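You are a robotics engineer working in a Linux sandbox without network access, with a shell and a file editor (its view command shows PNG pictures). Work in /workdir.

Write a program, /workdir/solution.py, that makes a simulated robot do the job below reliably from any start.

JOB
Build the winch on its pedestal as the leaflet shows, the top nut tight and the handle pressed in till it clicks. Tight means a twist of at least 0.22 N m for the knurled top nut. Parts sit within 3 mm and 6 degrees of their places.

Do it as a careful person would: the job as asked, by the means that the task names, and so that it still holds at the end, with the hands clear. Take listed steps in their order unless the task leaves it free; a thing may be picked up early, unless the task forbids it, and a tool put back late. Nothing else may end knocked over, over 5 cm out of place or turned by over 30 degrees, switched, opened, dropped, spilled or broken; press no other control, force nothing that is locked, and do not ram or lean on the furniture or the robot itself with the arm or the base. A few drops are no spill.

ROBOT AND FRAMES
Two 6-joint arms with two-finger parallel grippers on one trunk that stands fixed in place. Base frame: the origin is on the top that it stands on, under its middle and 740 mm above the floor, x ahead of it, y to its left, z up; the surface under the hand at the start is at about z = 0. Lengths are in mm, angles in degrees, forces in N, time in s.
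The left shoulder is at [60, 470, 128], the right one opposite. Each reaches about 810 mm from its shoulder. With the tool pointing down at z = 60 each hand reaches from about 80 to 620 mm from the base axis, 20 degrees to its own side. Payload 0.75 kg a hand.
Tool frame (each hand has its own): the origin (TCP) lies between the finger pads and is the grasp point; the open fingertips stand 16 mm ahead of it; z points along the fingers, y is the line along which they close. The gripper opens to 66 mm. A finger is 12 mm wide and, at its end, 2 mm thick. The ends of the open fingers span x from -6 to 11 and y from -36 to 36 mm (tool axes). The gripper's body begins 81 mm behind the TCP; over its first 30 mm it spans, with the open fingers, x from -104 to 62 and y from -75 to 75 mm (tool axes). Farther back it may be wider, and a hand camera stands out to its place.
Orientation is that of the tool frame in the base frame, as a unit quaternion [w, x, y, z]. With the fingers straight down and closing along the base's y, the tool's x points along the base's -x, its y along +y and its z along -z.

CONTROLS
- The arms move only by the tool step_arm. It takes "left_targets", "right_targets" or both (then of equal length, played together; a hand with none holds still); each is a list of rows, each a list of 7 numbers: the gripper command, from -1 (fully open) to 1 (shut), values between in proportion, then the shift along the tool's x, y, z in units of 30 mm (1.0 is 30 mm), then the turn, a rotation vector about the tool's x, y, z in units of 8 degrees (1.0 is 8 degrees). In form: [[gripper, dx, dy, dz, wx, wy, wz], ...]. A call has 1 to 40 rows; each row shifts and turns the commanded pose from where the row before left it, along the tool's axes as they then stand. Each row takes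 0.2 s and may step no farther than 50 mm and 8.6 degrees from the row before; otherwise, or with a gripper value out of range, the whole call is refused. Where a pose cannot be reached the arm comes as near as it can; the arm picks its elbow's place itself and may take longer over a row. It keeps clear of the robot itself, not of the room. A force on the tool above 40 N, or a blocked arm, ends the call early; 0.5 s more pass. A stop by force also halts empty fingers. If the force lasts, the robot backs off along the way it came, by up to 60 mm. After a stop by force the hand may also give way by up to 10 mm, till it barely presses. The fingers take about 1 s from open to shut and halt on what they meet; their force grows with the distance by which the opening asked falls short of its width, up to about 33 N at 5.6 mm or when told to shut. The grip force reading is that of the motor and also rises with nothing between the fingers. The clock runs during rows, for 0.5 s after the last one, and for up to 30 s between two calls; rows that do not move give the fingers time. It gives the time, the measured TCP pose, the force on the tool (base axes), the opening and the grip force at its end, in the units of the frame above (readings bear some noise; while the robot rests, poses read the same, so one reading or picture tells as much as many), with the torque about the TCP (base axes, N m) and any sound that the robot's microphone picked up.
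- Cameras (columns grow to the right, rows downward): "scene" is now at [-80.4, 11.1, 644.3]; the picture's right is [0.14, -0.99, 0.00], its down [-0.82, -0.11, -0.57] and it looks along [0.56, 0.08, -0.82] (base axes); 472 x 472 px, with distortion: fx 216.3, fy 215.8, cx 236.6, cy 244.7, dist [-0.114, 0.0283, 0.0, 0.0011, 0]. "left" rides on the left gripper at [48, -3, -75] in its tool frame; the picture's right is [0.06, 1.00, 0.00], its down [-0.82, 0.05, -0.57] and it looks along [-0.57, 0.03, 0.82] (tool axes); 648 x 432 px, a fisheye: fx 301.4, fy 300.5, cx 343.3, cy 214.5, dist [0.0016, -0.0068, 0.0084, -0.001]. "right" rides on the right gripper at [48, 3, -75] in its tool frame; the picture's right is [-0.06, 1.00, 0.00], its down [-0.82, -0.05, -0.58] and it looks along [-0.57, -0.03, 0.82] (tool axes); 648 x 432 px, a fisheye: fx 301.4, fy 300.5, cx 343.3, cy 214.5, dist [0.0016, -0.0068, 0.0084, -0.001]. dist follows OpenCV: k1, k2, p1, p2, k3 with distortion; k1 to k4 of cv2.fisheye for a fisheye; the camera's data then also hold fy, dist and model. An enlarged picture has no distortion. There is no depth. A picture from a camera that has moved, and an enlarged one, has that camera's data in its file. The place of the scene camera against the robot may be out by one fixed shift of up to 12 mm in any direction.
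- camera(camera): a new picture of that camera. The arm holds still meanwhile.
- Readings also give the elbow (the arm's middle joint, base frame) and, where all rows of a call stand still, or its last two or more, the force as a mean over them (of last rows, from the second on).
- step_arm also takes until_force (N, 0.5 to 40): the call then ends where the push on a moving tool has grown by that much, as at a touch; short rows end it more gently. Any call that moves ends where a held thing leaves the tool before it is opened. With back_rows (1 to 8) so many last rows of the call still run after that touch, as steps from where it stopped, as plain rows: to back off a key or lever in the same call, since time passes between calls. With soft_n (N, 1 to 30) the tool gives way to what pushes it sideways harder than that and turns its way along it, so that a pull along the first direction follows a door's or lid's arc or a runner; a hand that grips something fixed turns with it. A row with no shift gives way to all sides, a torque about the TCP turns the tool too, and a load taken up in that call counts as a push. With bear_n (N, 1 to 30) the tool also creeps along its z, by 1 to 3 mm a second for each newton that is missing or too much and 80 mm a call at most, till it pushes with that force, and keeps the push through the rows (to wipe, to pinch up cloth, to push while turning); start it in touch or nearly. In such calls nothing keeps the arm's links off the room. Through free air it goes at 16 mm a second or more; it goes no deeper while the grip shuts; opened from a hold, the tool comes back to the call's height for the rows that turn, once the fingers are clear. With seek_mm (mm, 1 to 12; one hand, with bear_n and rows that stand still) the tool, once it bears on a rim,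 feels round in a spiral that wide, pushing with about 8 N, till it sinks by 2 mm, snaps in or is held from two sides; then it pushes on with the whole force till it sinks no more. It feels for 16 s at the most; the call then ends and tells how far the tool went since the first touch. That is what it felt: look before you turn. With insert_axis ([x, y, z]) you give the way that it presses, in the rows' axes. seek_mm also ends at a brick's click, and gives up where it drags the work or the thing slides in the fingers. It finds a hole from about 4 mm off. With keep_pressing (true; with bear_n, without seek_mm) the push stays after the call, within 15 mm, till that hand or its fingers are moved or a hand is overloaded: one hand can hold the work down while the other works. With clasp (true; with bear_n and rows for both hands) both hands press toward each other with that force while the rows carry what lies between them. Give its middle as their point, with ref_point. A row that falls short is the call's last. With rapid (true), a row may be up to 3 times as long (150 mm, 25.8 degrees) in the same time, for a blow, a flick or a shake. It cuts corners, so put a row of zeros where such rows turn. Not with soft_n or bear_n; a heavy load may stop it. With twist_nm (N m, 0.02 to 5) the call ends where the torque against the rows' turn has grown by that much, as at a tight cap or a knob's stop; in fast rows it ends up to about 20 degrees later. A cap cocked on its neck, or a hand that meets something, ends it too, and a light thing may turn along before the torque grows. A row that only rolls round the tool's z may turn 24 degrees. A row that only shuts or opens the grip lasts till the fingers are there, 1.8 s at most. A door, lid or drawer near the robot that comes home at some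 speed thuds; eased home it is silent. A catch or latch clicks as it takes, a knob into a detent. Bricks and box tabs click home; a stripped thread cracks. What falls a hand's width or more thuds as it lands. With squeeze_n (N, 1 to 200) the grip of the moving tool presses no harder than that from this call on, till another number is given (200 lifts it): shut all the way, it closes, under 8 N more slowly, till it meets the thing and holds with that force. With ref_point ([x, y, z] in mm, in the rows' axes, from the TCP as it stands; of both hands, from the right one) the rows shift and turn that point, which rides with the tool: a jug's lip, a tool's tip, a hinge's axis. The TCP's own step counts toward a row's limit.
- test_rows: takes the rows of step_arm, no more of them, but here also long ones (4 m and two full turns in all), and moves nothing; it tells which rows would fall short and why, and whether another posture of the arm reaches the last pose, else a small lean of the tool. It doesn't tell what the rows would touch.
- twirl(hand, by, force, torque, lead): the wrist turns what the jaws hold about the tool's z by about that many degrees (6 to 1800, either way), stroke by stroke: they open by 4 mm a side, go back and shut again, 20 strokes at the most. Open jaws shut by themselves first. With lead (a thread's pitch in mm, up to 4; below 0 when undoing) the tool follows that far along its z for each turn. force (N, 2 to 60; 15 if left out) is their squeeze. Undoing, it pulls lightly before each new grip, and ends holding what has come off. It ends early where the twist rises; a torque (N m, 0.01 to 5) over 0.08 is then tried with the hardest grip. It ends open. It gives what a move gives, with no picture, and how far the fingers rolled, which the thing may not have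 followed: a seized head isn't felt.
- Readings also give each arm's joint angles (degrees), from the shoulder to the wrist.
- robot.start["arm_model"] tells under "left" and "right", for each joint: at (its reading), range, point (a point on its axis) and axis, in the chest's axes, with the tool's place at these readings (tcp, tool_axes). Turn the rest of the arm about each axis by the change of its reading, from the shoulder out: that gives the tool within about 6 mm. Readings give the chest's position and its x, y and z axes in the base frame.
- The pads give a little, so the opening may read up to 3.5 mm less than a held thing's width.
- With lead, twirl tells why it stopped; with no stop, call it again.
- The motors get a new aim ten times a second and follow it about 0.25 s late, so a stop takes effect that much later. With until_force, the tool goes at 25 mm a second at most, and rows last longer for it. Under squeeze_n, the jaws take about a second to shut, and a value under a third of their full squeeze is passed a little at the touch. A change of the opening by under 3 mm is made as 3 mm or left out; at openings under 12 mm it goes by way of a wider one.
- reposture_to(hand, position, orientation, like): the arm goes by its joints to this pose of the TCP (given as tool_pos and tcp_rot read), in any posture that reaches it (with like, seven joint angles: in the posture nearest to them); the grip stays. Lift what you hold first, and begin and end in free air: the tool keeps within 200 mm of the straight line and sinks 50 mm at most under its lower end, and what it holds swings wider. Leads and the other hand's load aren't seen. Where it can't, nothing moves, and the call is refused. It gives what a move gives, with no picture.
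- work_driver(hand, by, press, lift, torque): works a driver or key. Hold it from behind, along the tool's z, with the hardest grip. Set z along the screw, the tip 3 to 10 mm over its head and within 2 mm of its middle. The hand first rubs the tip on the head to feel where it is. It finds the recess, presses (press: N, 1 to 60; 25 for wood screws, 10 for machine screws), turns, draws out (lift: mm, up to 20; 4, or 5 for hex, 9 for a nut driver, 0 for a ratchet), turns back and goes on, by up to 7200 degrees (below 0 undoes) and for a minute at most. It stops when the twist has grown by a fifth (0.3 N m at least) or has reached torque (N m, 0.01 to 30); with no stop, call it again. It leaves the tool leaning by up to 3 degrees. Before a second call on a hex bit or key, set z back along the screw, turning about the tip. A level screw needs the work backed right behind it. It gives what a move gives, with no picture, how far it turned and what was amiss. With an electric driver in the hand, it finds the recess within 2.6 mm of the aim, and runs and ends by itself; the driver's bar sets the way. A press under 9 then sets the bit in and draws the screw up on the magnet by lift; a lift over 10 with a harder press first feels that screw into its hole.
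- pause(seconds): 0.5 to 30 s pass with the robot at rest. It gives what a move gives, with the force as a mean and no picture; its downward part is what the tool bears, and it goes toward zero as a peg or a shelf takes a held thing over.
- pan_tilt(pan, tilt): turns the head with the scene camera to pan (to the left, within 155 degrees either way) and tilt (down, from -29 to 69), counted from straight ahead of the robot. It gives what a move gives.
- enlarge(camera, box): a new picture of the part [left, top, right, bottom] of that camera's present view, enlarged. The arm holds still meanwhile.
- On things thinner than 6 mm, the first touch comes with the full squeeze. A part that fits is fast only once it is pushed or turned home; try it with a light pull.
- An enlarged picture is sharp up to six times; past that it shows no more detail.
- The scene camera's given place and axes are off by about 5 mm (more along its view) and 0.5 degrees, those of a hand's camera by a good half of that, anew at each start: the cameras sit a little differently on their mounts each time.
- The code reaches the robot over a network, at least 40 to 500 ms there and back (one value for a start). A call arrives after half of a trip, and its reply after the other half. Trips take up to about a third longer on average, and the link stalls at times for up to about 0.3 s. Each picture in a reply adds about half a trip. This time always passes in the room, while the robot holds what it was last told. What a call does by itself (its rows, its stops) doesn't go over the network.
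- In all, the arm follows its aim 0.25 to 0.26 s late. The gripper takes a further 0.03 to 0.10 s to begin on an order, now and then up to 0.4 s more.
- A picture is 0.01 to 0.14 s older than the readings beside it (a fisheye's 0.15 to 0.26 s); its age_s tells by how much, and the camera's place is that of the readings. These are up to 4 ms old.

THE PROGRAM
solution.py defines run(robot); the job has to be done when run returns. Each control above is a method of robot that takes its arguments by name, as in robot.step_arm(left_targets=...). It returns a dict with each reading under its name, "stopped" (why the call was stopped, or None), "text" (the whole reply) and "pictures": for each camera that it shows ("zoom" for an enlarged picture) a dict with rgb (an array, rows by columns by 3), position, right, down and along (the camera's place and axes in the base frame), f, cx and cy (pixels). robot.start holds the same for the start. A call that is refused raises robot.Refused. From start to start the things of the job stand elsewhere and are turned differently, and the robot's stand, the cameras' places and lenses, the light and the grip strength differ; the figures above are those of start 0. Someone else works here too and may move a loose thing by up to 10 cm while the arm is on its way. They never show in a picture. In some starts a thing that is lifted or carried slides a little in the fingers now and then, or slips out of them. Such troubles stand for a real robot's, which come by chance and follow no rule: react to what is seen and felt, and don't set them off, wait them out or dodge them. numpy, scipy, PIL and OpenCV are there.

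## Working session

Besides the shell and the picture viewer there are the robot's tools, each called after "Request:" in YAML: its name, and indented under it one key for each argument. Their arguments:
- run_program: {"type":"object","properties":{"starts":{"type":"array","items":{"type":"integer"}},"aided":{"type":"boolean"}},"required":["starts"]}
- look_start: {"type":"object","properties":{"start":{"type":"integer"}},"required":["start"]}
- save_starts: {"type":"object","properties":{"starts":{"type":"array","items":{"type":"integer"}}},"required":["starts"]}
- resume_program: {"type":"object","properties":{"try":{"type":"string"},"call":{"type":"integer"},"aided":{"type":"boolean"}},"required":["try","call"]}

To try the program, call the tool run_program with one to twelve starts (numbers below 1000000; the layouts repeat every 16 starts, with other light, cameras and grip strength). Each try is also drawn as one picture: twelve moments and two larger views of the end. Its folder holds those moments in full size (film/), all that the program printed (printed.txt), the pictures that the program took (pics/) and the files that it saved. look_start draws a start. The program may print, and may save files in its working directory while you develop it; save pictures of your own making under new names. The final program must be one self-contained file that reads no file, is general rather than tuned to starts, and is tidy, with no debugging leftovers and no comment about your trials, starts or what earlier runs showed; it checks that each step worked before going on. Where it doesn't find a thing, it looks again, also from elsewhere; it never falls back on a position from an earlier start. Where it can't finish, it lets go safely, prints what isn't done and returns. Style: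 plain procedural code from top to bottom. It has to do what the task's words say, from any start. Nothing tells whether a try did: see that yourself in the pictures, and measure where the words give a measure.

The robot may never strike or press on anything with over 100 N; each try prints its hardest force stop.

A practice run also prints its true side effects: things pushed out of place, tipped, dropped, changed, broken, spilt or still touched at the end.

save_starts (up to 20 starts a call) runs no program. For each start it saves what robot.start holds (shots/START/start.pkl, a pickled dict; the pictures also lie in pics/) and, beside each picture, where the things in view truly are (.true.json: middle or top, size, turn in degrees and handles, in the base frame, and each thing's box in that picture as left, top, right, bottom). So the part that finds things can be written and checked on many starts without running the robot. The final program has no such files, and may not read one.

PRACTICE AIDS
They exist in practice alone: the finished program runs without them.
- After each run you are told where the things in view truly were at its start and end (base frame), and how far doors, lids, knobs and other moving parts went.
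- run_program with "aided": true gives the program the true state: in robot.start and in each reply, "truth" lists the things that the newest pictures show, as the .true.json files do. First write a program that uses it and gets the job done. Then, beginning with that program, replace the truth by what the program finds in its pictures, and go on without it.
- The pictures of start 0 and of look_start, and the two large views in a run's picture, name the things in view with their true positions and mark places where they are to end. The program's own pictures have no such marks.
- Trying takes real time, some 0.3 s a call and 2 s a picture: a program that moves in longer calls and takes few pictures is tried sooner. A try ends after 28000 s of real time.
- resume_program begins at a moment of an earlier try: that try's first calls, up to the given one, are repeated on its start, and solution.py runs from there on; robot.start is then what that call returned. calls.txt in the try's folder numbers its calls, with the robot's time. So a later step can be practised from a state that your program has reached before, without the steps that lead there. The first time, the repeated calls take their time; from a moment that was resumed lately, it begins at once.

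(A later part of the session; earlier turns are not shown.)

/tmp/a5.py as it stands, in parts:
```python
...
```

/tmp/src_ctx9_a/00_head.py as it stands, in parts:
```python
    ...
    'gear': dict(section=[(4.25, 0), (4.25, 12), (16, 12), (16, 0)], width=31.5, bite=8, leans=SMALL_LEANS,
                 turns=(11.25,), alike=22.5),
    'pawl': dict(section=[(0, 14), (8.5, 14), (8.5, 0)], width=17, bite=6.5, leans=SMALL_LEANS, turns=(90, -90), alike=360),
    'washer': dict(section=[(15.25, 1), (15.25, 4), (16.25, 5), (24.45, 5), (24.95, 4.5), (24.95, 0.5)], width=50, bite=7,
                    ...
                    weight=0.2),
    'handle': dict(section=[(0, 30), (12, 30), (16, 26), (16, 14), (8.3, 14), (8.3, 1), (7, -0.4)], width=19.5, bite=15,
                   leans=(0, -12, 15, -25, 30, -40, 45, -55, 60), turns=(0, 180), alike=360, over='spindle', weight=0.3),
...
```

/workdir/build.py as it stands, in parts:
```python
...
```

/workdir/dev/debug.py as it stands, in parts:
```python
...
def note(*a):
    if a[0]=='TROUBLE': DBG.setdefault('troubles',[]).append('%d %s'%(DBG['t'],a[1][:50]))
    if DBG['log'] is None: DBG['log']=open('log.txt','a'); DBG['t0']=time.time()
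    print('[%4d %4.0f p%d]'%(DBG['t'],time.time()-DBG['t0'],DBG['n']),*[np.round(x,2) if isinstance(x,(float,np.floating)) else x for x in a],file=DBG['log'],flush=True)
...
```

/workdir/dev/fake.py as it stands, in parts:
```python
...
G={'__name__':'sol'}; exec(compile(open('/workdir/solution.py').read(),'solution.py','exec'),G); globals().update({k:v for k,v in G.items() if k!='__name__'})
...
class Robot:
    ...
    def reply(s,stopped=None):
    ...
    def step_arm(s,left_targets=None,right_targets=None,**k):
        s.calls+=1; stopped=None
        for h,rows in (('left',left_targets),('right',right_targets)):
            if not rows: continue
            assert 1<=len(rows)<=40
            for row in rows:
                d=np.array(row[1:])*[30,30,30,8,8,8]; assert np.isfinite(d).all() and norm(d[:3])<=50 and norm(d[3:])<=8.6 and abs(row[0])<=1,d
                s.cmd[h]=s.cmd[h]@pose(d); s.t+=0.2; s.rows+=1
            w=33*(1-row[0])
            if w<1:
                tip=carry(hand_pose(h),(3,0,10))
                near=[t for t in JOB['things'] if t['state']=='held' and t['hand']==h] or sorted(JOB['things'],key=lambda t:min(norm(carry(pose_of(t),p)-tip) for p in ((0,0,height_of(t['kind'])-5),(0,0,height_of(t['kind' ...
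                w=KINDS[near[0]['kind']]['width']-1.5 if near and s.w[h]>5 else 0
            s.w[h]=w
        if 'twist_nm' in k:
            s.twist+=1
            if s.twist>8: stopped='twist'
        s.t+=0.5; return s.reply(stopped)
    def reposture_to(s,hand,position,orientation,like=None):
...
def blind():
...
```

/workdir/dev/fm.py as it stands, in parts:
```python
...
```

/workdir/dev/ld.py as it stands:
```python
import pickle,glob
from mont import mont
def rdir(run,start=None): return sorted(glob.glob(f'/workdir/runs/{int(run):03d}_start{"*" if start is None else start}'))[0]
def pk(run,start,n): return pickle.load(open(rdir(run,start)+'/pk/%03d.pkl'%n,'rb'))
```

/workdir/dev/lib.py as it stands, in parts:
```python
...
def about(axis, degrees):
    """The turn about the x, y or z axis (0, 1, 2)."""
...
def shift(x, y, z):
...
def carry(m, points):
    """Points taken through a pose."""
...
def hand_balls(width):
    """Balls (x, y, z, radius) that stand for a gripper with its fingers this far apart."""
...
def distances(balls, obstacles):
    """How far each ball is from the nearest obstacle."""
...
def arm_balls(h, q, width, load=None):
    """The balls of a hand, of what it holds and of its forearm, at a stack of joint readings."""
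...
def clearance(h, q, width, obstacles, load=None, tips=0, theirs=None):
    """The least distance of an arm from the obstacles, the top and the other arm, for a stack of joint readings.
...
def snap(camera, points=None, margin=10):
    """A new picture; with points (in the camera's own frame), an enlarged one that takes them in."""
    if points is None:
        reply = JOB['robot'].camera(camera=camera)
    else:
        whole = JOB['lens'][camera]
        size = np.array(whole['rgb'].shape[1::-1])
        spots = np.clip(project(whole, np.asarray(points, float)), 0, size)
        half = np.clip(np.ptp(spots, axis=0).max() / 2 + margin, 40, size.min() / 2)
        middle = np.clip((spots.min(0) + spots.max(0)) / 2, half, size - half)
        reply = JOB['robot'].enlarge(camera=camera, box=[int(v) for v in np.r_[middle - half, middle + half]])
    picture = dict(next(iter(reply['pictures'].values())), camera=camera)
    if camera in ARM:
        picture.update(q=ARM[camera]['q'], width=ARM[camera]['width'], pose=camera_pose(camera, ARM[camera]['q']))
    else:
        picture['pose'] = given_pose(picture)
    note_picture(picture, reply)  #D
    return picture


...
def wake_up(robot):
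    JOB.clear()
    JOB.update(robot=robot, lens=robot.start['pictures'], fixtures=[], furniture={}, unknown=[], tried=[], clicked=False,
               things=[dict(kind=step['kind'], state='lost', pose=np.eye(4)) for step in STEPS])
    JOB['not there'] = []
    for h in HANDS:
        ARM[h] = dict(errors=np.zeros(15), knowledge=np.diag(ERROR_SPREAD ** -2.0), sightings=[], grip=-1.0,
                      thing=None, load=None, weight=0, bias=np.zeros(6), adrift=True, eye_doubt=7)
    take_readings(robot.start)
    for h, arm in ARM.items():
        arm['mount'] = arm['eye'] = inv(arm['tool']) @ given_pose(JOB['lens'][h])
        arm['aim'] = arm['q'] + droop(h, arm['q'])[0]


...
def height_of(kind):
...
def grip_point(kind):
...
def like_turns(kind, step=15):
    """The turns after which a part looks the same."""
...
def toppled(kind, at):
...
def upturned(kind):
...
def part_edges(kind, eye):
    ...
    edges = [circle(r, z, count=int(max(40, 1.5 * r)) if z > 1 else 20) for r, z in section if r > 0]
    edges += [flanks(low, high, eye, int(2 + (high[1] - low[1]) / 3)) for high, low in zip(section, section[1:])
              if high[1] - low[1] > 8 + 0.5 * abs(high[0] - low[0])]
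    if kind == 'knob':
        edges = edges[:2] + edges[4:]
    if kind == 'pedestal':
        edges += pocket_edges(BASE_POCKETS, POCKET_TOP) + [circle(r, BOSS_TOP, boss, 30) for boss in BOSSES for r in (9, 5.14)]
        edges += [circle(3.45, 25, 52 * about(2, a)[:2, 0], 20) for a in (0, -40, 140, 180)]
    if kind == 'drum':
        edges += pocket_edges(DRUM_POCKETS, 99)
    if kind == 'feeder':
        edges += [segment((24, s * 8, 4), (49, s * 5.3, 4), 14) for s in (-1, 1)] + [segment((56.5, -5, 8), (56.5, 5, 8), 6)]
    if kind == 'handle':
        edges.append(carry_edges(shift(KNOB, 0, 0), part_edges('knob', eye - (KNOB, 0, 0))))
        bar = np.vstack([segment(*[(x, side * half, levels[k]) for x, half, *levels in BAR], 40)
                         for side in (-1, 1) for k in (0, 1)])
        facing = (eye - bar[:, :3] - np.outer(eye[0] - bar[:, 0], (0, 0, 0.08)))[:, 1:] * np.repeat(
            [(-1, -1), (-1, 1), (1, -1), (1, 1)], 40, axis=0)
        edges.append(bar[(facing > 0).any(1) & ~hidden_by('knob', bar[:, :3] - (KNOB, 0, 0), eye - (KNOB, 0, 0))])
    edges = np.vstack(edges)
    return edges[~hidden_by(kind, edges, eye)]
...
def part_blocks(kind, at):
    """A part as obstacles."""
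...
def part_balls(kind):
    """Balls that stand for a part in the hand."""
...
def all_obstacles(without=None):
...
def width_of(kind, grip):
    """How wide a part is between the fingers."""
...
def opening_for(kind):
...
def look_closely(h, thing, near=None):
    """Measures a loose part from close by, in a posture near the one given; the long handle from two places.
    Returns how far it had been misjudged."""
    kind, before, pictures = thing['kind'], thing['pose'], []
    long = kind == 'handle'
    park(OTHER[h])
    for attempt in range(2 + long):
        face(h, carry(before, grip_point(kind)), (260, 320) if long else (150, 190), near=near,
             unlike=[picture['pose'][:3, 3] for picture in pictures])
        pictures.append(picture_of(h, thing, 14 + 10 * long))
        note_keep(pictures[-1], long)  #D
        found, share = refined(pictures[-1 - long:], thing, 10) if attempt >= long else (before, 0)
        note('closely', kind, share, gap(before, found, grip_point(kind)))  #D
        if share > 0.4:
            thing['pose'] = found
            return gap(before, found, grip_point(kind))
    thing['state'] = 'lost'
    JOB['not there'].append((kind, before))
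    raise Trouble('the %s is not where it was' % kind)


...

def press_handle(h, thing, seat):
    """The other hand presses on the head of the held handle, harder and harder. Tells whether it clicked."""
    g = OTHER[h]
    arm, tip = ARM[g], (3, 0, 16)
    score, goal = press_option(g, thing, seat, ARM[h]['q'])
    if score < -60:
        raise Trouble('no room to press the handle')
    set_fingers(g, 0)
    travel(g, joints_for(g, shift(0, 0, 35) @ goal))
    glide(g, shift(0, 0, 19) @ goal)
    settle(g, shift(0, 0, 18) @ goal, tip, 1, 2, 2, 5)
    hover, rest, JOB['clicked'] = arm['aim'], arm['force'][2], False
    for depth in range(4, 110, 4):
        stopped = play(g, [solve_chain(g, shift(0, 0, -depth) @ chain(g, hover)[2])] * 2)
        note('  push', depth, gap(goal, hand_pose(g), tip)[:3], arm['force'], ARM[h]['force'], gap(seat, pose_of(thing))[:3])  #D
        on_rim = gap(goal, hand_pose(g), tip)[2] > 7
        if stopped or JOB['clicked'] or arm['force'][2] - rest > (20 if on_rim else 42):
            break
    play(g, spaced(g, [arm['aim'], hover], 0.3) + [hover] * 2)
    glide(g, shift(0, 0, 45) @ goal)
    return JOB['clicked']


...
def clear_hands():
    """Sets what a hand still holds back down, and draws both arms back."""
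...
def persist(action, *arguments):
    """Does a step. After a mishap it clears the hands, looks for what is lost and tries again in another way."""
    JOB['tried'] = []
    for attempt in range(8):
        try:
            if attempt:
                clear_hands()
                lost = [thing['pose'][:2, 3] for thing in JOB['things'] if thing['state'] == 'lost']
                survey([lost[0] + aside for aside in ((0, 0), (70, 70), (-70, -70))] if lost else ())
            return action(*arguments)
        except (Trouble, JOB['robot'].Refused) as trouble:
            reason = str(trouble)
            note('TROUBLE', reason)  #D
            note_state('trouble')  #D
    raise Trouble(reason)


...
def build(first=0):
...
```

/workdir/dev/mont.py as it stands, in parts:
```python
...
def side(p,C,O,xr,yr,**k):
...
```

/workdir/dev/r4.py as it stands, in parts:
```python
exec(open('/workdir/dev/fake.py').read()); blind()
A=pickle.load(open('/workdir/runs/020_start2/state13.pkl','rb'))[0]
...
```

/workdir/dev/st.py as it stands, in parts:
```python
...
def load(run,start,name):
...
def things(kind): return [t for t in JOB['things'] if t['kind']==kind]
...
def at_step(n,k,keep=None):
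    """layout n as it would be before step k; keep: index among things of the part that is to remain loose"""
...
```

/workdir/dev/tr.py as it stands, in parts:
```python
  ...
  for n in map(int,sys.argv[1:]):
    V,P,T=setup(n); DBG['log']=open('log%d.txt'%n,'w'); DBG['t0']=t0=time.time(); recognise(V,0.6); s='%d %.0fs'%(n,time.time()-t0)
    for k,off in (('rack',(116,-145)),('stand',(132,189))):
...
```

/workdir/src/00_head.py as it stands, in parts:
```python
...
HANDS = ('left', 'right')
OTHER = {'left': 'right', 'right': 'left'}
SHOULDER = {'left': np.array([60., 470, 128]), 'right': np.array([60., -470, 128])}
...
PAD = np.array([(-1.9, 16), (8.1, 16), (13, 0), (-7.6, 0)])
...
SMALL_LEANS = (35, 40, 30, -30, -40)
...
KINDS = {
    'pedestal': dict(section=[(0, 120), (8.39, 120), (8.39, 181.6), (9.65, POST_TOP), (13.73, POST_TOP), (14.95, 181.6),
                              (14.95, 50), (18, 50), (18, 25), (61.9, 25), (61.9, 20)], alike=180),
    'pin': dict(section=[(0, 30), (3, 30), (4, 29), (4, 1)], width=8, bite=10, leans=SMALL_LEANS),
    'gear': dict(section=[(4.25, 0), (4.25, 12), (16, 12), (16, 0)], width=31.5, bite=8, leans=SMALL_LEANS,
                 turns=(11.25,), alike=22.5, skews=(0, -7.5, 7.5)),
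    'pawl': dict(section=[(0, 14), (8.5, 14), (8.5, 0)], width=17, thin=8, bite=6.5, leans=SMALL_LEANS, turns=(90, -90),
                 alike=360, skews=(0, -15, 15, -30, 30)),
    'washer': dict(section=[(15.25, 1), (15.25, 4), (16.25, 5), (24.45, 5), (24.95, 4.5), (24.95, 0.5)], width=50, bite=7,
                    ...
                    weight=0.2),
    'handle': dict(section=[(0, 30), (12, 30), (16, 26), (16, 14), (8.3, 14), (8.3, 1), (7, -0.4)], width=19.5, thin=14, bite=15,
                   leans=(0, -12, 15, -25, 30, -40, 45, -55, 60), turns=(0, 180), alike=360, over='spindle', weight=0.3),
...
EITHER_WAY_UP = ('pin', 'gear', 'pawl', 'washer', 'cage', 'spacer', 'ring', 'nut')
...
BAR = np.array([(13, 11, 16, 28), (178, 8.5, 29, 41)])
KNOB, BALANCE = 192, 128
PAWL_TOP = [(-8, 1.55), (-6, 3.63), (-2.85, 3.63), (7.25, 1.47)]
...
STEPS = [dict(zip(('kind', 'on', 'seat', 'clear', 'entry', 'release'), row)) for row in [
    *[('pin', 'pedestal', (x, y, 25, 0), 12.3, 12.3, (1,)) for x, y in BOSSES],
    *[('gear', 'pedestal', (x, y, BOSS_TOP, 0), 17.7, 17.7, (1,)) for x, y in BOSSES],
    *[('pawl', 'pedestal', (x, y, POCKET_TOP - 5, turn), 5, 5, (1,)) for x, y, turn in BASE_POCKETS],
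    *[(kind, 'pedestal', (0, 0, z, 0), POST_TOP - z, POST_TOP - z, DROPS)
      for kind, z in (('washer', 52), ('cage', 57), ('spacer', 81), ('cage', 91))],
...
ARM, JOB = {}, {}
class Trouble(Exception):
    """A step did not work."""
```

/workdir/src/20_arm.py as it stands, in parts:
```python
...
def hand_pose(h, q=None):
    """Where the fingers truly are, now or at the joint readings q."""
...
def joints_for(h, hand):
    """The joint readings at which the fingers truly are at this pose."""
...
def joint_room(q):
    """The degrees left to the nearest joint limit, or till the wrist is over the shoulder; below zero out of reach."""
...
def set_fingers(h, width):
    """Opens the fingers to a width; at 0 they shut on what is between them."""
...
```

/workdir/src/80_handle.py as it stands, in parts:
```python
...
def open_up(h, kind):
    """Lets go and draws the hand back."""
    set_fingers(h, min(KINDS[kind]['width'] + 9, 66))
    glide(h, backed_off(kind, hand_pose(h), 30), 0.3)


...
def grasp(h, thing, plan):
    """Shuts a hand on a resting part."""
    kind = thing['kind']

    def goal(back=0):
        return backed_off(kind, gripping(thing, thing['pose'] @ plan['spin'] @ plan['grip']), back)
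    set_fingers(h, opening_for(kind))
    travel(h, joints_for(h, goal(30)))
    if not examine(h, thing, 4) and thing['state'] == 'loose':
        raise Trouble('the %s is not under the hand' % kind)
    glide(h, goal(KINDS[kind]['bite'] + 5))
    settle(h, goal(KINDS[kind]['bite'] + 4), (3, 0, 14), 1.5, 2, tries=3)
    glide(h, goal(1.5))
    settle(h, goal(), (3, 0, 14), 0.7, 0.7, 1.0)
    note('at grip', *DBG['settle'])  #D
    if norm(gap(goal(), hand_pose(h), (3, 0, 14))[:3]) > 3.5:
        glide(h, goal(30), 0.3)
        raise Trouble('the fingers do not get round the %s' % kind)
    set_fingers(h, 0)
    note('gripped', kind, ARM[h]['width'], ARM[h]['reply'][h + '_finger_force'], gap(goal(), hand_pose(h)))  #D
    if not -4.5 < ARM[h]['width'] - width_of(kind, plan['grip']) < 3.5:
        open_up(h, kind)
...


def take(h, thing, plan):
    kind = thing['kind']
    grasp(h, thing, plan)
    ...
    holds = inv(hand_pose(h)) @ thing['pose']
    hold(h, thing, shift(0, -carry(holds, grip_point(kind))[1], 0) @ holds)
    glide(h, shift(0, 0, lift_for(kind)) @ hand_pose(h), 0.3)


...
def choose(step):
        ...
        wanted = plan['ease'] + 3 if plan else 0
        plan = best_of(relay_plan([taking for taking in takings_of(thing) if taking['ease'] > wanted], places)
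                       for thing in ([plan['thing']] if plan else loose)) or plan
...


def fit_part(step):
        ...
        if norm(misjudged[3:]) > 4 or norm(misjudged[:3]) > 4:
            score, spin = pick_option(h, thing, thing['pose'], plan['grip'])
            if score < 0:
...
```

View /workdir/v/a.png

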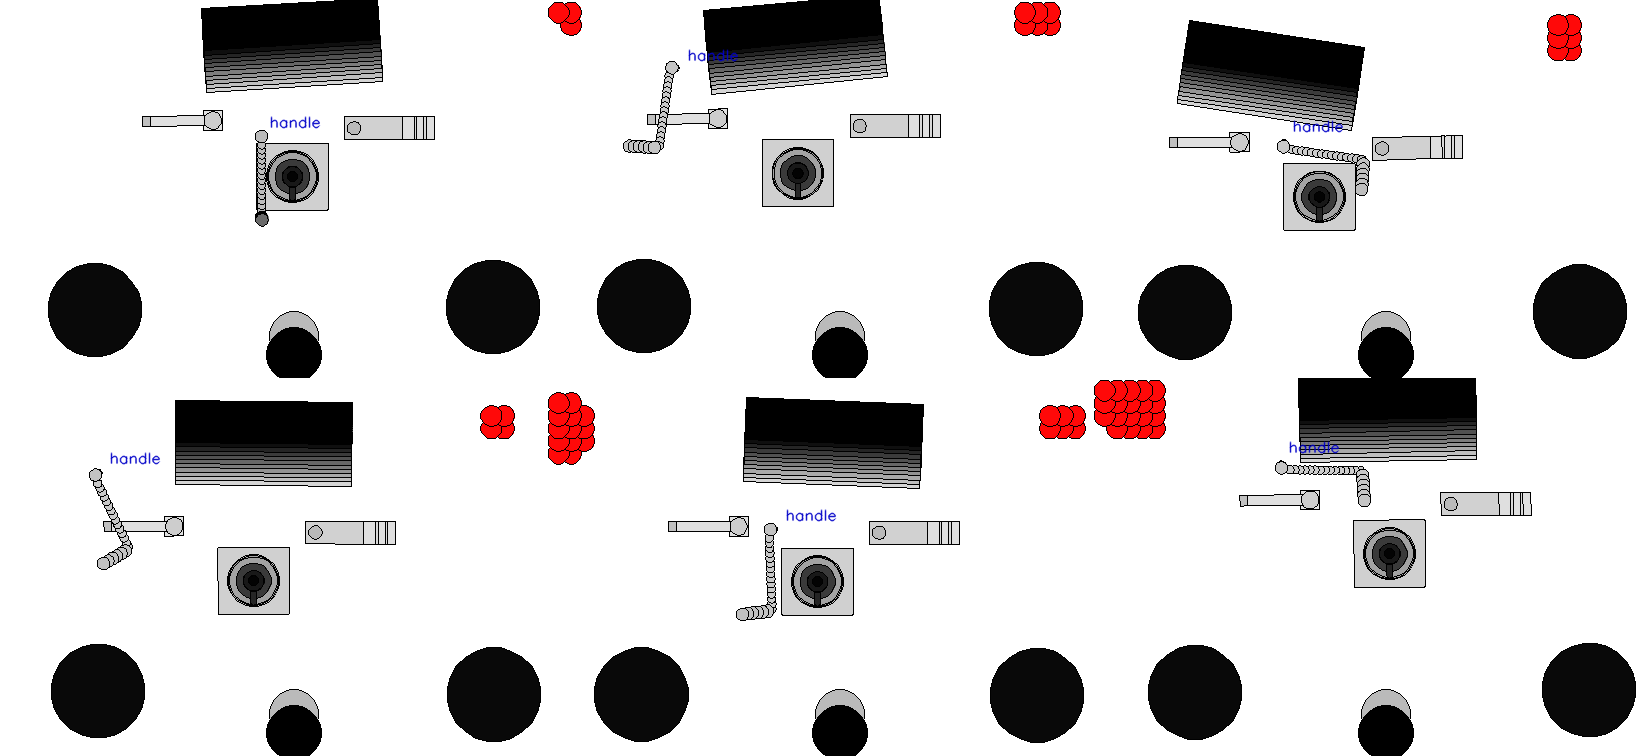

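```bash
cd /workdir && cat > src/70_plan.py <<'E'
# ---------------------------------------------------------------- choosing grips

def grip_pose(kind, lean, turn, side=0):
    """The hand's pose in a part's frame: the camera side toward the heading turn, the fingers leaning that way, and
    the middle of as much pad as reaches over the part on the part's axis. The handle's bar may be taken from a side."""
    hand = about(1, -lean) @ about(0, 180)
    if kind in ('drum', 'knob'):
        return shift(*(0, 0, 59) if kind == 'drum' else (KNOB, 0, 72)) @ about(2, turn) @ hand @ shift(-3, 0, -7)
    u, v = (w.ravel() for w in np.meshgrid(np.linspace(0, 1, 21), np.linspace(0, 1, 33)))
    pad = np.c_[(1 - u) * (1 - v), u * (1 - v), u * v, (1 - u) * v] @ PAD
    pad = carry(hand, np.insert(pad, 1, 0, axis=1))
    lowest, bite = pad[:, 2].min(), KINDS[kind]['bite']
    middle = np.average(pad[:, 0], weights=(pad[:, 2] < lowest + bite) * (1 - v))
    top = shift(*grip_point(kind))
    if kind == 'handle':
        top = top @ about(1, -4.5) @ about(0, side) @ shift(0, 0, 6.5)
    return top @ about(2, turn) @ shift(-middle, 0, -bite - lowest) @ hand


def new_grip(at, width, dislike, skews=(0,)):
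    """A grip: the hand's pose on the part, the part's width there, how much less it is liked than the best, and by how
    much the part may lie askew to it, for the shutting fingers to turn."""
    return dict(grip=at, width=width, opening=min(width + 11 + max(skews) / 6, 66), dislike=dislike, skews=skews)


def grips_for(kind, leans=None):
    """The grips with which a kind of part is put in."""
    shape = KINDS[kind]
    leans = leans or shape['leans']
    grips = [new_grip(grip_pose(kind, lean, turn, side), BAR_THICKNESS if side else shape['width'],
                      leans.index(lean) * min(0.5, 4 / len(leans)))
             for lean in leans for turn in shape.get('turns', (0,)) for side in ((0, 90, -90) if kind == 'handle' else (0,))]
    if kind == 'handle':
        hand, knob = hand_balls(shape['width'] + 11), part_balls(kind)[-6:]
        grips = [grip for grip in grips if (cdist(knob[:, :3], carry(grip['grip'], hand[:, :3])) - hand[:, 3]).min() > 25]
    return grips


def grips_to_move(kind):
    """The grips with which a kind of part can be carried to a better place."""
    grips = grips_for(kind, None if kind == 'drum' else ALL_LEANS)
    if kind == 'gear':
        return [dict(grip, skews=(0, -7.5, 7.5)) for grip in grips]
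    if kind == 'pawl':
        grips += [new_grip(shift(-3, 0, 0) @ grip_pose(kind, lean, turn), 8, 1 + abs(lean) / 20, (0, -15, 15, -30, 30))
                  for lean in ALL_LEANS for turn in (0, 180)]
    if kind == 'handle':
        grips += [new_grip(grip_pose('knob', lean, side * (90 + askew)), 30, 2 + abs(askew) / 10)
                  for lean in range(-135, 136, 15) for side in (-1, 1) for askew in (0, -20, 20)]
    return grips


def shunned(h, grip):
    """How much less a grip is liked for having failed at this step."""
    return 6 * sum(h == plan['hand'] and np.allclose(grip['grip'], plan['grip']) for plan in JOB['tried'])


def backed_off(kind, hand, distance):
    """A gripping pose drawn back along the way by which the fingers come and go."""
    if kind in ('drum', 'handle'):
        return hand @ shift(0, 0, -distance * (1.5 if kind == 'drum' else 1))
    return shift(0, 0, distance) @ hand


def lift_for(kind):
    return {'spindle': 55, 'handle': 35}.get(kind, 25)


def ease(h, hands, width, obstacles, theirs=()):
    """How well an arm does at each row of hand poses: by the clearance and the joints' room, or below zero."""
    q = joints_for(h, hands)
    room = np.minimum(joint_room(q), (q[..., 2] - 22) / 2).min(1)
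    score = np.full(len(q), -99.0)
    ok = (np.nan_to_num(room, nan=-1) > 2) & (np.ptp(q, axis=1).max(1) < 90)
    if ok.any():
        clear = clearance(h, q[ok].reshape(-1, 6), width, obstacles, tips=4, theirs=theirs).reshape(ok.sum(), -1).min(1)
        score[ok] = np.where(clear > 4, np.minimum(clear, 12) + np.interp(room[ok], (2, 6, 20), (0, 2.5, 5)), clear - 50)
    return score


def less(score, dislike):
    """Scores lowered, yet so that what can be done stays above zero."""
    return np.where(score > 0, np.maximum(score - dislike, 0.1), score)


def best_of(plans):
    return max(filter(None, plans), key=lambda plan: plan['score'], default=None)


def gripping(thing, at, grip):
    """The hand's pose for a grip on a part at this pose, raised a little where the fingers' ends would meet what the
    part lies on."""
    hands = at @ grip['grip']
    ends = carry(hands, [(x, side * grip['opening'] / 2, z) for x, z in PAD[:2] for side in (-1, 1)])
    apart = distances(np.insert(ends, 3, 0, axis=-1), all_obstacles(thing)).min(-1)
    return shift(0, 0, np.clip(0.8 - apart, 0, 4)) @ hands


def pick_option(h, thing, at, grip):
    """The best way to take a part that lies at this pose with a given grip: the score, and the turn into a like
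    pose that the part has to be given in thought."""
    kind = thing['kind']
    turns, skews = (v.ravel() for v in np.meshgrid(like_turns(kind, 10), grip['skews']))
    spins = about(2, turns + skews)
    if toppled(kind, at) and kind in EITHER_WAY_UP:
        spins, skews = np.vstack([spins, upturned(kind) @ spins]), np.tile(skews, 2)
    hands = gripping(thing, at @ spins, grip)
    way = [backed_off(kind, hands, d) for d in (0, 15, 35)] + [shift(0, 0, lift_for(kind)) @ hands]
    score = less(ease(h, np.stack(way, 1), grip['opening'], all_obstacles(thing)), abs(skews) / 12 + 8 * abs(hands[:, 2, 1]))
    return score.max(), spins[score.argmax()]


def built(kind):
    """The topmost part of a kind on the pedestal."""
    return max((thing for thing in [JOB['base']] + JOB['things'] if thing['kind'] == kind and thing['state'] == 'built'),
               key=lambda thing: thing['pose'][2, 3])


def seat_of(step):
    x, y, z, turn = step['seat']
    return built(step['on'])['pose'] @ shift(x, y, z) @ about(2, turn)


def press_option(h, thing, at, holder_q):
    """The best pose, and its score, in which an arm's shut fingers stand on the head of the handle at this pose
    while the other arm holds its bar."""
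    leans, turns = (v.ravel() for v in np.meshgrid((0, 15, -15, 30, -30, 42), np.arange(0, 360, 20)))
    hands = at @ shift(0, 0, height_of('handle')) @ about(2, turns) @ about(1, -leans) @ about(0, 180) @ shift(-3, 0, -16)
    obstacles = all_obstacles(thing) + [b for b in part_blocks('handle', at) if norm(b[:2] - at[:2, 3]) > 40]
    score = ease(h, np.stack([shift(0, 0, z) @ hands for z in (0, 30)], 1), 0, obstacles,
                 arm_balls(OTHER[h], holder_q[None], 20)[0]) - abs(leans) / 8
    return score.max(), hands[score.argmax()]


def place_option(h, thing, step, grip):
    """The best way to put a part in with a given grip: the score, the turn on its seat, and how high to let go."""
    kind = thing['kind']
    obstacles = all_obstacles(thing)
    spins = np.arange(-180, 180, 15) if kind == 'handle' else like_turns(kind)
    seats = seat_of(step) @ about(2, spins)
    hands = seats @ grip['grip']
    score, release = np.full(len(hands), -99.0), np.zeros(len(hands))
    for height in step['release']:
        todo = np.flatnonzero(score < 0)
        if len(todo):
            way = [shift(0, 0, z) @ hands[todo] for z in np.linspace(height, step['clear'] + 14, 2 + int(step['clear'] / 30))]
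            way.append(backed_off(kind, way[0], 25))
            score[todo] = ease(h, np.stack(way, 1), grip['width'] + 6, obstacles)
            release[todo] = height
    for k in np.flatnonzero(score > 0) if kind == 'handle' else ():
        pressing = press_option(OTHER[h], thing, seats[k], joints_for(h, hands[k]))[0]
        score[k] = max(score[k] + pressing - abs(spins[k]) / 30, 1) if pressing > 0 else -1
    score = less(score, 0.2 * release)
    return score.max(), spins[score.argmax()], release[score.argmax()]


def place_options(thing, step):
    """All the ways in which a hand can put a part in."""
    options = []
    for h, grip in itertools.product(HANDS, grips_for(thing['kind'])):
        score, spin, release = place_option(h, thing, step, grip)
        if score > 0:
            options.append(dict(grip, hand=h, score=score - grip['dislike'] - shunned(h, grip), seat_spin=spin, release=release))
    return options


def direct_plan(thing, at, places):
    """The best way to take a part from this pose and put it in with one and the same grip."""
    picks = [(place, *pick_option(place['hand'], thing, at, place)) for place in places]
    return best_of(dict(place, thing=thing, score=place['score'] + score, ease=score, spin=spin)
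                   for place, score, spin in picks if score > 0)


def takings_of(thing):
    """All the ways in which a hand can take a part from where it lies, the best first."""
    picks = [(h, grip, *pick_option(h, thing, thing['pose'], grip)) for grip in grips_to_move(thing['kind']) for h in HANDS]
    return sorted((dict(grip, thing=thing, hand=h, spin=spin, ease=score, score=score - grip['dislike'] - shunned(h, grip))
                   for h, grip, score, spin in picks if score > 0), key=lambda taking: -taking['score'])


def free_places(thing):
    """Resting poses for a part in the open, those within easy reach of both hands first."""
    kind = thing['kind']
    rests = about(2, np.arange(0, KINDS[kind].get('alike', 1), 45))
    if kind == 'handle':
        rests = np.vstack([rests @ shift(-BALANCE, 0, 16) @ about(0, roll) for roll in (90, -90) if roll * thing['pose'][2, 1] > -45])
    x, y, way = (v.ravel() for v in np.meshgrid(range(140, 520, 25), range(-300, 480, 25), range(len(rests))))
    poses, balls = shift(x, y, 0) @ rests[way], part_balls(kind)[::2]
    high = np.insert(carry(shift(0, 0, 1e4) @ poses, balls[:, :3]), 3, balls[:, 3], axis=2)
    free = distances(high, [b[:6] + [2e4] for b in all_obstacles(thing)]).min(1)
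    merit = np.minimum(free, 70) - 0.25 * np.max([norm(np.c_[x, y] - SHOULDER[h][:2], axis=1) for h in HANDS], 0)
    order, chosen = np.argsort(-merit, kind='stable'), []
    for k in order[free[order] > 12]:
        if len(chosen) < 25 * len(rests) and all(np.hypot(x[k] - x[j], y[k] - y[j]) > 45 or way[k] != way[j] for j in chosen):
            chosen.append(k)
    return poses[chosen]


def relay_plan(thing, takings, places):
    """The best way to set a part down where a hand can take it again and put it in."""
    plans = []
    for at in free_places(thing) if takings else ():
        onward = direct_plan(thing, at, places)
        for taking in takings if onward else ():
            score, spin = pick_option(taking['hand'], thing, at, dict(taking, skews=(0,)))
            if score > 0:
                plans.append(dict(taking, score=2 * taking['score'] + score + onward['score'], relay=at @ spin))
                break
        if len(plans) >= 8:
            break
    return best_of(plans)


def stroke_plan(thing, angle):
    """The grip with which a built part can be turned farthest toward an angle in one stroke, and how far."""
    kind, plans = thing['kind'], []
    spins = np.sign(angle) * np.arange(0, 360, 10)
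    wanted = int(np.ceil(min(abs(angle), 130) / 10))
    for h, grip in itertools.product(HANDS, grips_for(kind)[:1 if kind == 'drum' else None]):
        hands = thing['pose'] @ about(2, spins) @ grip['grip']
        score = ease(h, np.stack([hands, backed_off(kind, hands, 25)], 1), grip['opening'], all_obstacles(thing))
        q = joints_for(h, hands)
        score[(abs(q - np.roll(q, 1, 0)).max(1) > 28) | (abs(q[:, 5]) > 160)] = -1
        for start in range(36 if kind in ('drum', 'nut') else 1):
            ahead = np.minimum.accumulate(np.roll(score, -start)[:wanted + 1])
            count = (ahead > 0).sum() - 1
            if count > 0:
                plans.append(dict(grip, hand=h, score=3 * count + ahead[count] - grip['dislike'] - shunned(h, grip),
                                  spin=about(2, spins[start]), angle=np.sign(angle) * min(abs(angle), 10 * count)))
    if not plans:
        raise Trouble('no way to turn the %s' % kind)
    return best_of(plans)


E
cat > /tmp/e2.py <<'E'
import sys; sys.path.insert(0,'dev'); from ed import *
f='src/00_head.py'
sub(f,", alike=22.5, skews=(0, -7.5, 7.5))",", alike=22.5)")
sub(f,"width=17, thin=8, bite=6.5, leans=SMALL_LEANS, turns=(90, -90),\n                 alike=360, skews=(0, -15, 15, -30, 30))","width=17, bite=6.5, leans=SMALL_LEANS, turns=(90, -90), alike=360)")
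sub(f,"width=19.5, thin=14, bite=15,","width=19.5, bite=15,")
sub(f,"KNOB, BALANCE = 192, 128","KNOB, BALANCE, BAR_THICKNESS = 192, 128, 13")
f='src/80_handle.py'
sub(f,"gripping(thing, thing['pose'] @ plan['spin'] @ plan['grip'])","gripping(thing, thing['pose'] @ plan['spin'], plan)")
sub(f,"set_fingers(h, opening_for(kind))","set_fingers(h, plan['opening'])")
sub(f,"width_of(kind, plan['grip'])","plan['width']")
sub(f,"set_fingers(h, min(KINDS[kind]['width'] + 9, 66))","set_fingers(h, min(ARM[h]['width'] + 10, 66))")
sub(f,"shift(0, -carry(holds, grip_point(kind))[1], 0) @ holds","shift(0, -carry(holds @ plan['grip'], (3, 0, 10))[1], 0) @ holds")
sub(f,"relay_plan([taking for","relay_plan(thing, [taking for")
sub(f,"pick_option(h, thing, thing['pose'], plan['grip'])","pick_option(h, thing, thing['pose'], plan)")
E
python /tmp/e2.py && python build.py
(python /tmp/a5.py 0 > /tmp/o0.txt 2>&1 & python /tmp/a5.py 1 > /tmp/o1.txt 2>&1; wait); cat /tmp/o0.txt /tmp/o1.txt
```

```text
2196 lines
0 left lean 1 ease 17.0 score 40.2 105 8s
2 left lean 4 ease 16.9 score 41.9 -135 8s
4 left lean 4 ease 14.6 score 93.9 relay [162.  22.] 135 7s
6 right lean 13 ease 12.0 score 42.0 -30 9s
8 left lean 0 ease 14.5 score 87.7 relay [168.  28.] -45 13s
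10 left lean 12 ease 13.3 score 35.7 105 8s
12 left lean 1 ease 16.6 score 93.0 relay [162.  -3.] 135 13s
14 left lean 27 ease 8.6 score 71.5 relay [162.  22.] 135 11s
1 left lean 18 ease 15.3 score 41.6 75 10s
3 left lean 6 ease 17.0 score 40.6 -120 6s
5 left lean 59 ease 16.3 score 88.6 relay [184.  50.] 90 15s
7 left lean 19 ease 11.6 score 86.1 relay [168.  28.] -45 9s
9 left lean 12 ease 11.7 score 37.4 60 11s
11 no way to bring the handle in 38s
13 left lean 2 ease 15.4 score 89.0 relay [162. -28.] 135 17s
15 left lean 2 ease 16.9 score 40.1 -120 6s
```

```bash
cd /workdir && cat > /tmp/a7.py <<'E'
exec(open('/workdir/dev/st.py').read())
for k in (0,19):
  at_step(11,k); t=things('handle')[0]
  R=[]
  for zz in (60,72,85,100):
   for depth in (7,10):
    for askew in (0,15,-15,30,-30,40,-40,50,-50):
     for side in (1,-1):
      for lean in range(-135,136,15):
        g=new_grip(shift(KNOB,0,zz)@about(2,side*(90+askew))@about(1,-lean)@about(0,180)@shift(-3,0,-depth),30,0)
        if (t['pose']@g['grip'])[2,2]>-0.3: continue
        for h in HANDS: R.append((round(float(pick_option(h,t,t['pose'],g)[0]),1),h,zz,depth,askew,side,lean))
  print(k,sorted(R)[::-1][:8])
  R=[]
  for x in (40,60,80,100,128,150):
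    for g in grips_for('handle',ALL_LEANS):
        g=dict(g,grip=shift(x-128,0,0.08*(x-128))@g['grip'])
        for h in HANDS: R.append((round(float(pick_option(h,t,t['pose'],g)[0]),1),h,x))
  print([max(r for r in R if r[2]==x) for x in (40,60,80,100,128,150)])
E
python /tmp/a7.py; grep -h "closely handle" runs/040_start11/log.txt; ls runs/040_start11/pk; python dev/fm.py 40 11 $(ls runs/040_start11/pk | head -3 | sed 's/.pkl//;s/^0*//')
```

```text
0 [(9.7, 'right', 100, 10, -30, 1, -90), (8.8, 'right', 100, 10, 30, -1, 75), (8.6, 'right', 100, 10, -30, 1, -75), (8.4, 'right', 85, 10, 30, -1, 75), (8.2, 'right', 85, 10, -30, 1, -75), (7.9, 'right', 72, 10, -30, 1, -75), (7.9, 'left', 100, 10, 30, -1, 60), (7.9, 'left', 100, 10, 15, -1, 75)]
[(12.3, 'left', 40), (12.8, 'left', 60), (12.3, 'left', 80), (10.6, 'left', 100), (-46.4, 'left', 128), (-48.4, 'left', 150)]
19 [(9.7, 'right', 100, 10, 30, -1, 90), (9.7, 'right', 100, 10, -30, 1, -90), (9.3, 'right', 85, 10, 30, -1, 90), (9.3, 'right', 85, 10, -30, 1, -90), (9.0, 'right', 72, 10, 30, -1, 90), (9.0, 'right', 72, 10, -30, 1, -90), (8.8, 'right', 100, 10, 30, -1, 75), (8.7, 'right', 60, 10, -30, 1, -90)]
[(11.9, 'left', 40), (12.6, 'left', 60), (11.9, 'left', 80), (-47.4, 'left', 100), (-49.9, 'right', 128), (-49.0, 'right', 150)]
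[ 238  300 p79] closely handle 0 [ 0.  0.  0.  0.  0. -0.]
[ 241  310 p80] closely handle 0.72 [-3.02  3.2  -0.6  -4.86  0.88  0.07]
078.pkl
079.pkl
```

View /workdir/v/a.png

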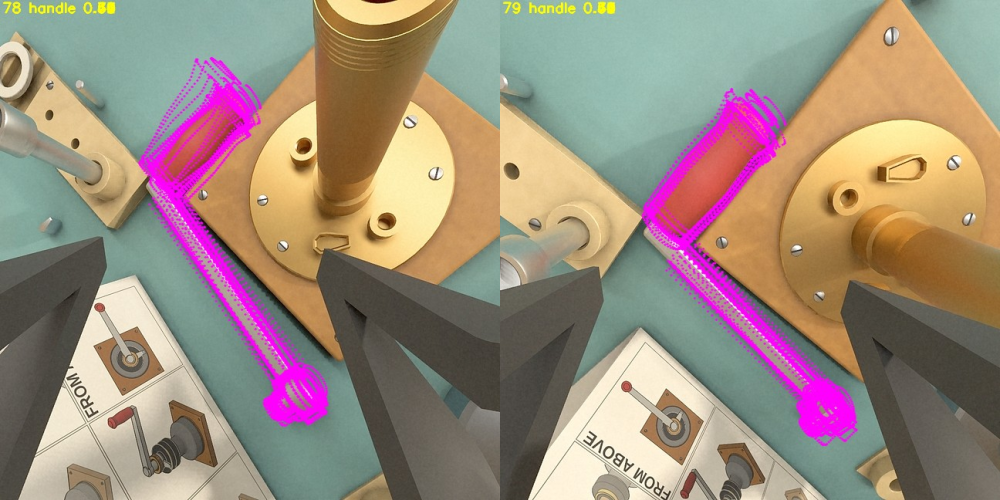

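```bash
cd /workdir && cat > /tmp/e3.py <<'E'
import sys; sys.path.insert(0,'dev'); from ed import *
f='src/70_plan.py'
sub(f,"""    if kind in ('drum', 'knob'):
        return shift(*(0, 0, 59) if kind == 'drum' else (KNOB, 0, 72)) @ about(2, turn) @ hand @ shift(-3, 0, -7)
""","""    if kind == 'drum':
        return shift(0, 0, 59) @ about(2, turn) @ hand @ shift(-3, 0, -7)
    if kind == 'knob':
        return shift(KNOB, 0, 74) @ about(2, turn) @ hand @ shift(-3, 0, -9.5)
""")
sub(f,"for askew in (0, -20, 20)]","for askew in (0, -15, 15, -30, 30)]")
sub(f,"30, 2 + abs(askew) / 10)","30, 2)")
E
python /tmp/e3.py; python build.py
cat > dev/dry.py <<'E'
"""dry run on the stand-in: python dev/dry.py FIRST N.."""
import os,sys,time,traceback
os.environ['FK']='/tmp/fk%s'%sys.argv[2]
exec(open('/workdir/dev/fake.py').read()); blind()
RUNOF={0:40,1:39,2:38,3:38,4:40,5:39,6:40,7:40,8:40,9:40,10:40,11:40,12:41,13:41,14:41,15:41}
first=int(sys.argv[1])
for n in map(int,sys.argv[2:]):
    A,J,_=pickle.load(open('/workdir/runs/%03d_start%d/step00.pkl'%(RUNOF[n],n),'rb'))
    ARM.clear(); ARM.update(A); JOB.clear(); JOB.update(J); JOB['tried']=[]; JOB.setdefault('not there',[])
    for s in STEPS[:first]:
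        t=[t for t in JOB['things'] if t['kind']==s['kind'] and t['state']=='loose'][0]
        t.update(pose=seat_of(s)@shift(0,0,-6*(s['kind']=='nut')),state='built',step=s)
    JOB['robot']=R=Robot(n,A); DBG['troubles']=[]; DBG['log']=open('log%d.txt'%n,'w'); DBG['t0']=t0=time.time(); DBG['draw']=False
    G['survey']=lambda *a:None; G['note_state']=lambda *a:None; G['note_picture']=lambda *a:None; G['note_keep']=lambda *a:None
    G['press_handle0']=G.get('press_handle0',G['press_handle']); G['press_handle']=lambda *a:G['press_handle0'](*a) or True
    try: build(first); clear_hands()
    except Trouble as e: print('FAIL',e)
    except Exception: traceback.print_exc()
    L=open('log%d.txt'%n).read().split('\n')
    print(n,'done',JOB['done'],'t',int(R.t),'cpu %d'%(time.time()-t0),'relays',[l.split()[l.split().index('PLAN')+1] for l in L if 'PLAN' in l and '{}' in l],DBG['troubles'][:5],flush=True)
E
ls shots | tr '\n' ' '; export OMP_NUM_THREADS=1 OPENBLAS_NUM_THREADS=1; (timeout 560 python dev/dry.py 0 0 2 4 6 8 10 12 14 > /tmp/o0.txt 2>&1 & timeout 560 python dev/dry.py 0 11 1 3 5 7 9 13 15 > /tmp/o1.txt 2>&1; wait); cat /tmp/o0.txt /tmp/o1.txt | cut -c1-330
```

```text
2198 lines
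0 1 10 101 11 12 123456 13 14 15 16 2 2202 234567 3 30303 33 345678 4 4044 456789 5 55555 567890 6 606 678901 7 70707 789012 8 8888 890123 9 901234 99999 FAIL the fingers did not shut well on the drum
0 done 12 t 772 cpu 27 relays ['pawl', 'pawl'] ['635 the fingers did not shut well on the drum', '655 the fingers did not shut well on the drum', '674 the fingers did not shut well on the drum', '694 the fingers did not shut well on the drum', '713 the fingers did not shut well on the drum']
FAIL the fingers did not shut well on the drum
2 done 12 t 772 cpu 23 relays ['gear'] ['635 the fingers did not shut well on the drum', '654 the fingers did not shut well on the drum', '674 the fingers did not shut well on the drum', '693 the fingers did not shut well on the drum', '713 the fingers did not shut well on the drum']
FAIL the nut does not get tight
4 done 17 t 5755 cpu 93 relays ['washer', 'pawl', 'feeder'] ['1575 the nut does not get tight', '2172 the nut does not get tight', '2768 the nut does not get tight', '3367 the nut does not get tight', '3966 the nut does not get tight']
FAIL the fingers did not shut well on the drum
6 done 11 t 732 cpu 31 relays ['pawl'] ['594 the fingers did not shut well on the drum', '613 the fingers did not shut well on the drum', '633 the fingers did not shut well on the drum', '652 the fingers did not shut well on the drum', '672 the fingers did not shut well on the drum']
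FAIL the fingers did not shut well on the drum
8 done 11 t 677 cpu 23 relays [] ['539 the fingers did not shut well on the drum', '558 the fingers did not shut well on the drum', '578 the fingers did not shut well on the drum', '598 the fingers did not shut well on the drum', '618 the fingers did not shut well on the drum']
FAIL the fingers did not shut well on the drum
10 done 12 t 763 cpu 23 relays ['pawl'] ['626 the fingers did not shut well on the drum', '646 the fingers did not shut well on the drum', '665 the fingers did not shut well on the drum', '685 the fingers did not shut well on the drum', '704 the fingers did not shut well on the drum']
FAIL the nut does not get tight
12 done 17 t 5734 cpu 90 relays ['pawl', 'pawl'] ['1552 the nut does not get tight', '2149 the nut does not get tight', '2745 the nut does not get tight', '3344 the nut does not get tight', '3943 the nut does not get tight']
FAIL the fingers did not shut well on the drum
14 done 11 t 751 cpu 31 relays ['pin', 'pawl'] ['614 the fingers did not shut well on the drum', '633 the fingers did not shut well on the drum', '652 the fingers did not shut well on the drum', '672 the fingers did not shut well on the drum', '692 the fingers did not shut well on the drum']
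FAIL the fingers did not shut well on the pawl
11 done 12 t 888 cpu 53 relays ['gear', 'pawl', 'pawl', 'pawl', 'pawl', 'pawl', 'pawl', 'pawl', 'pawl', 'pawl', 'pawl', 'pawl'] ['721 the fingers did not shut well on the pawl', '747 the fingers did not shut well on the pawl', '773 the fingers did not shut well on the pawl', '795 the fingers did not shut well on the pawl', '818 
FAIL the fingers did not shut well on the drum
1 done 12 t 830 cpu 37 relays ['gear', 'pawl', 'pawl'] ['694 the fingers did not shut well on the drum', '714 the fingers did not shut well on the drum', '733 the fingers did not shut well on the drum', '753 the fingers did not shut well on the drum', '772 the fingers did not shut well on the drum']
FAIL the fingers did not shut well on the drum
3 done 12 t 731 cpu 21 relays [] ['593 the fingers did not shut well on the drum', '613 the fingers did not shut well on the drum', '633 the fingers did not shut well on the drum', '653 the fingers did not shut well on the drum', '672 the fingers did not shut well on the drum']
FAIL the fingers did not shut well on the drum
5 done 12 t 812 cpu 32 relays ['pin', 'pawl', 'pawl'] ['674 the fingers did not shut well on the drum', '693 the fingers did not shut well on the drum', '713 the fingers did not shut well on the drum', '733 the fingers did not shut well on the drum', '753 the fingers did not shut well on the drum']
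FAIL the nut does not get tight
7 done 17 t 5669 cpu 87 relays [] ['1489 the nut does not get tight', '2086 the nut does not get tight', '2681 the nut does not get tight', '3280 the nut does not get tight', '3880 the nut does not get tight']
FAIL the nut does not get tight
9 done 17 t 5833 cpu 111 relays ['pawl', 'pawl', 'pawl', 'pawl', 'pawl', 'pawl', 'pawl', 'pawl'] ['613 the fingers did not shut well on the pawl', '635 the fingers did not shut well on the pawl', '654 the fingers did not shut well on the pawl', '675 the fingers did not shut well on the pawl', '697 the fingers did not shut well o
FAIL the fingers did not shut well on the drum
13 done 12 t 721 cpu 24 relays [] ['583 the fingers did not shut well on the drum', '602 the fingers did not shut well on the drum', '622 the fingers did not shut well on the drum', '642 the fingers did not shut well on the drum', '661 the fingers did not shut well on the drum']
FAIL the fingers did not shut well on the drum
15 done 12 t 728 cpu 23 relays [] ['590 the fingers did not shut well on the drum', '610 the fingers did not shut well on the drum', '629 the fingers did not shut well on the drum', '649 the fingers did not shut well on the drum', '669 the fingers did not shut well on the drum']
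```

```bash
cd /workdir && python - <<'E'
import sys; sys.path.insert(0,'dev'); from ed import *
cut('dev/fake.py',"                tip=carry(hand_pose(h)","            s.w[h]=w","                w=(s.w[h] if ARM[h]['thing'] else getattr(s,'next',1.5)-1.5) if s.w[h]>3 else 0; s.next=1.5\n")
sub('dev/fake.py',"        s.calls+=1; stopped=None\n","        s.calls+=1; stopped=None\n        if 'twist_nm' in k and s.twist>=8: return s.reply('twist')\n")
sub('dev/fake.py',"            s.twist+=1\n            if s.twist>8: stopped='twist'\n","            s.twist+=1\n")
sub('dev/dry.py',"    try: build(first)","    G['grasp0']=G.get('grasp0',G['grasp']); G['grasp']=lambda h,t,p:(G['set_fingers'](h,p['opening']),setattr(R,'want',p['width']),G['grasp0'](h,t,p),setattr(R,'want',1.5))\n    try: build(first)")
sub('dev/fake.py',"getattr(s,'next',1.5)-1.5) if s.w[h]>3 else 0; s.next=1.5","getattr(s,'want',1.5)-1.5) if s.w[h]>3 else 0")
E
export OMP_NUM_THREADS=1 OPENBLAS_NUM_THREADS=1; (timeout 570 python dev/dry.py 0 0 2 4 6 8 10 12 14 > /tmp/o0.txt 2>&1 & timeout 570 python dev/dry.py 0 11 1 3 5 7 9 13 15 > /tmp/o1.txt 2>&1; wait); cat /tmp/o0.txt /tmp/o1.txt | cut -c1-250
```

```text
0 done 20 t 1351 cpu 58 relays ['pawl', 'pawl', 'pawl'] []
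2 done 20 t 1366 cpu 58 relays ['gear', 'pawl'] []
4 done 20 t 1357 cpu 62 relays ['washer', 'pawl', 'feeder', 'handle'] []
6 done 20 t 1331 cpu 71 relays ['pawl', 'pawl'] []
8 done 20 t 1310 cpu 63 relays ['pawl', 'handle'] []
10 done 20 t 1348 cpu 50 relays ['pawl', 'pawl', 'feeder'] []
12 done 20 t 1334 cpu 62 relays ['pawl', 'pawl', 'handle'] []
14 done 20 t 1422 cpu 66 relays ['pin', 'pawl', 'pawl', 'handle'] []
11 done 20 t 1434 cpu 91 relays ['gear', 'pawl', 'pawl', 'pawl', 'pawl', 'feeder', 'handle'] []
1 done 20 t 1390 cpu 65 relays ['gear', 'pawl', 'pawl', 'pawl'] []
3 done 20 t 1362 cpu 52 relays ['pawl'] []
5 done 20 t 1451 cpu 76 relays ['pin', 'pawl', 'pawl', 'pawl', 'handle'] []
7 done 20 t 1286 cpu 51 relays ['handle'] []
9 done 20 t 1272 cpu 53 relays ['pawl', 'pawl'] []
13 done 20 t 1333 cpu 67 relays ['pawl', 'handle'] []
15 done 20 t 1390 cpu 46 relays ['pawl'] []
```

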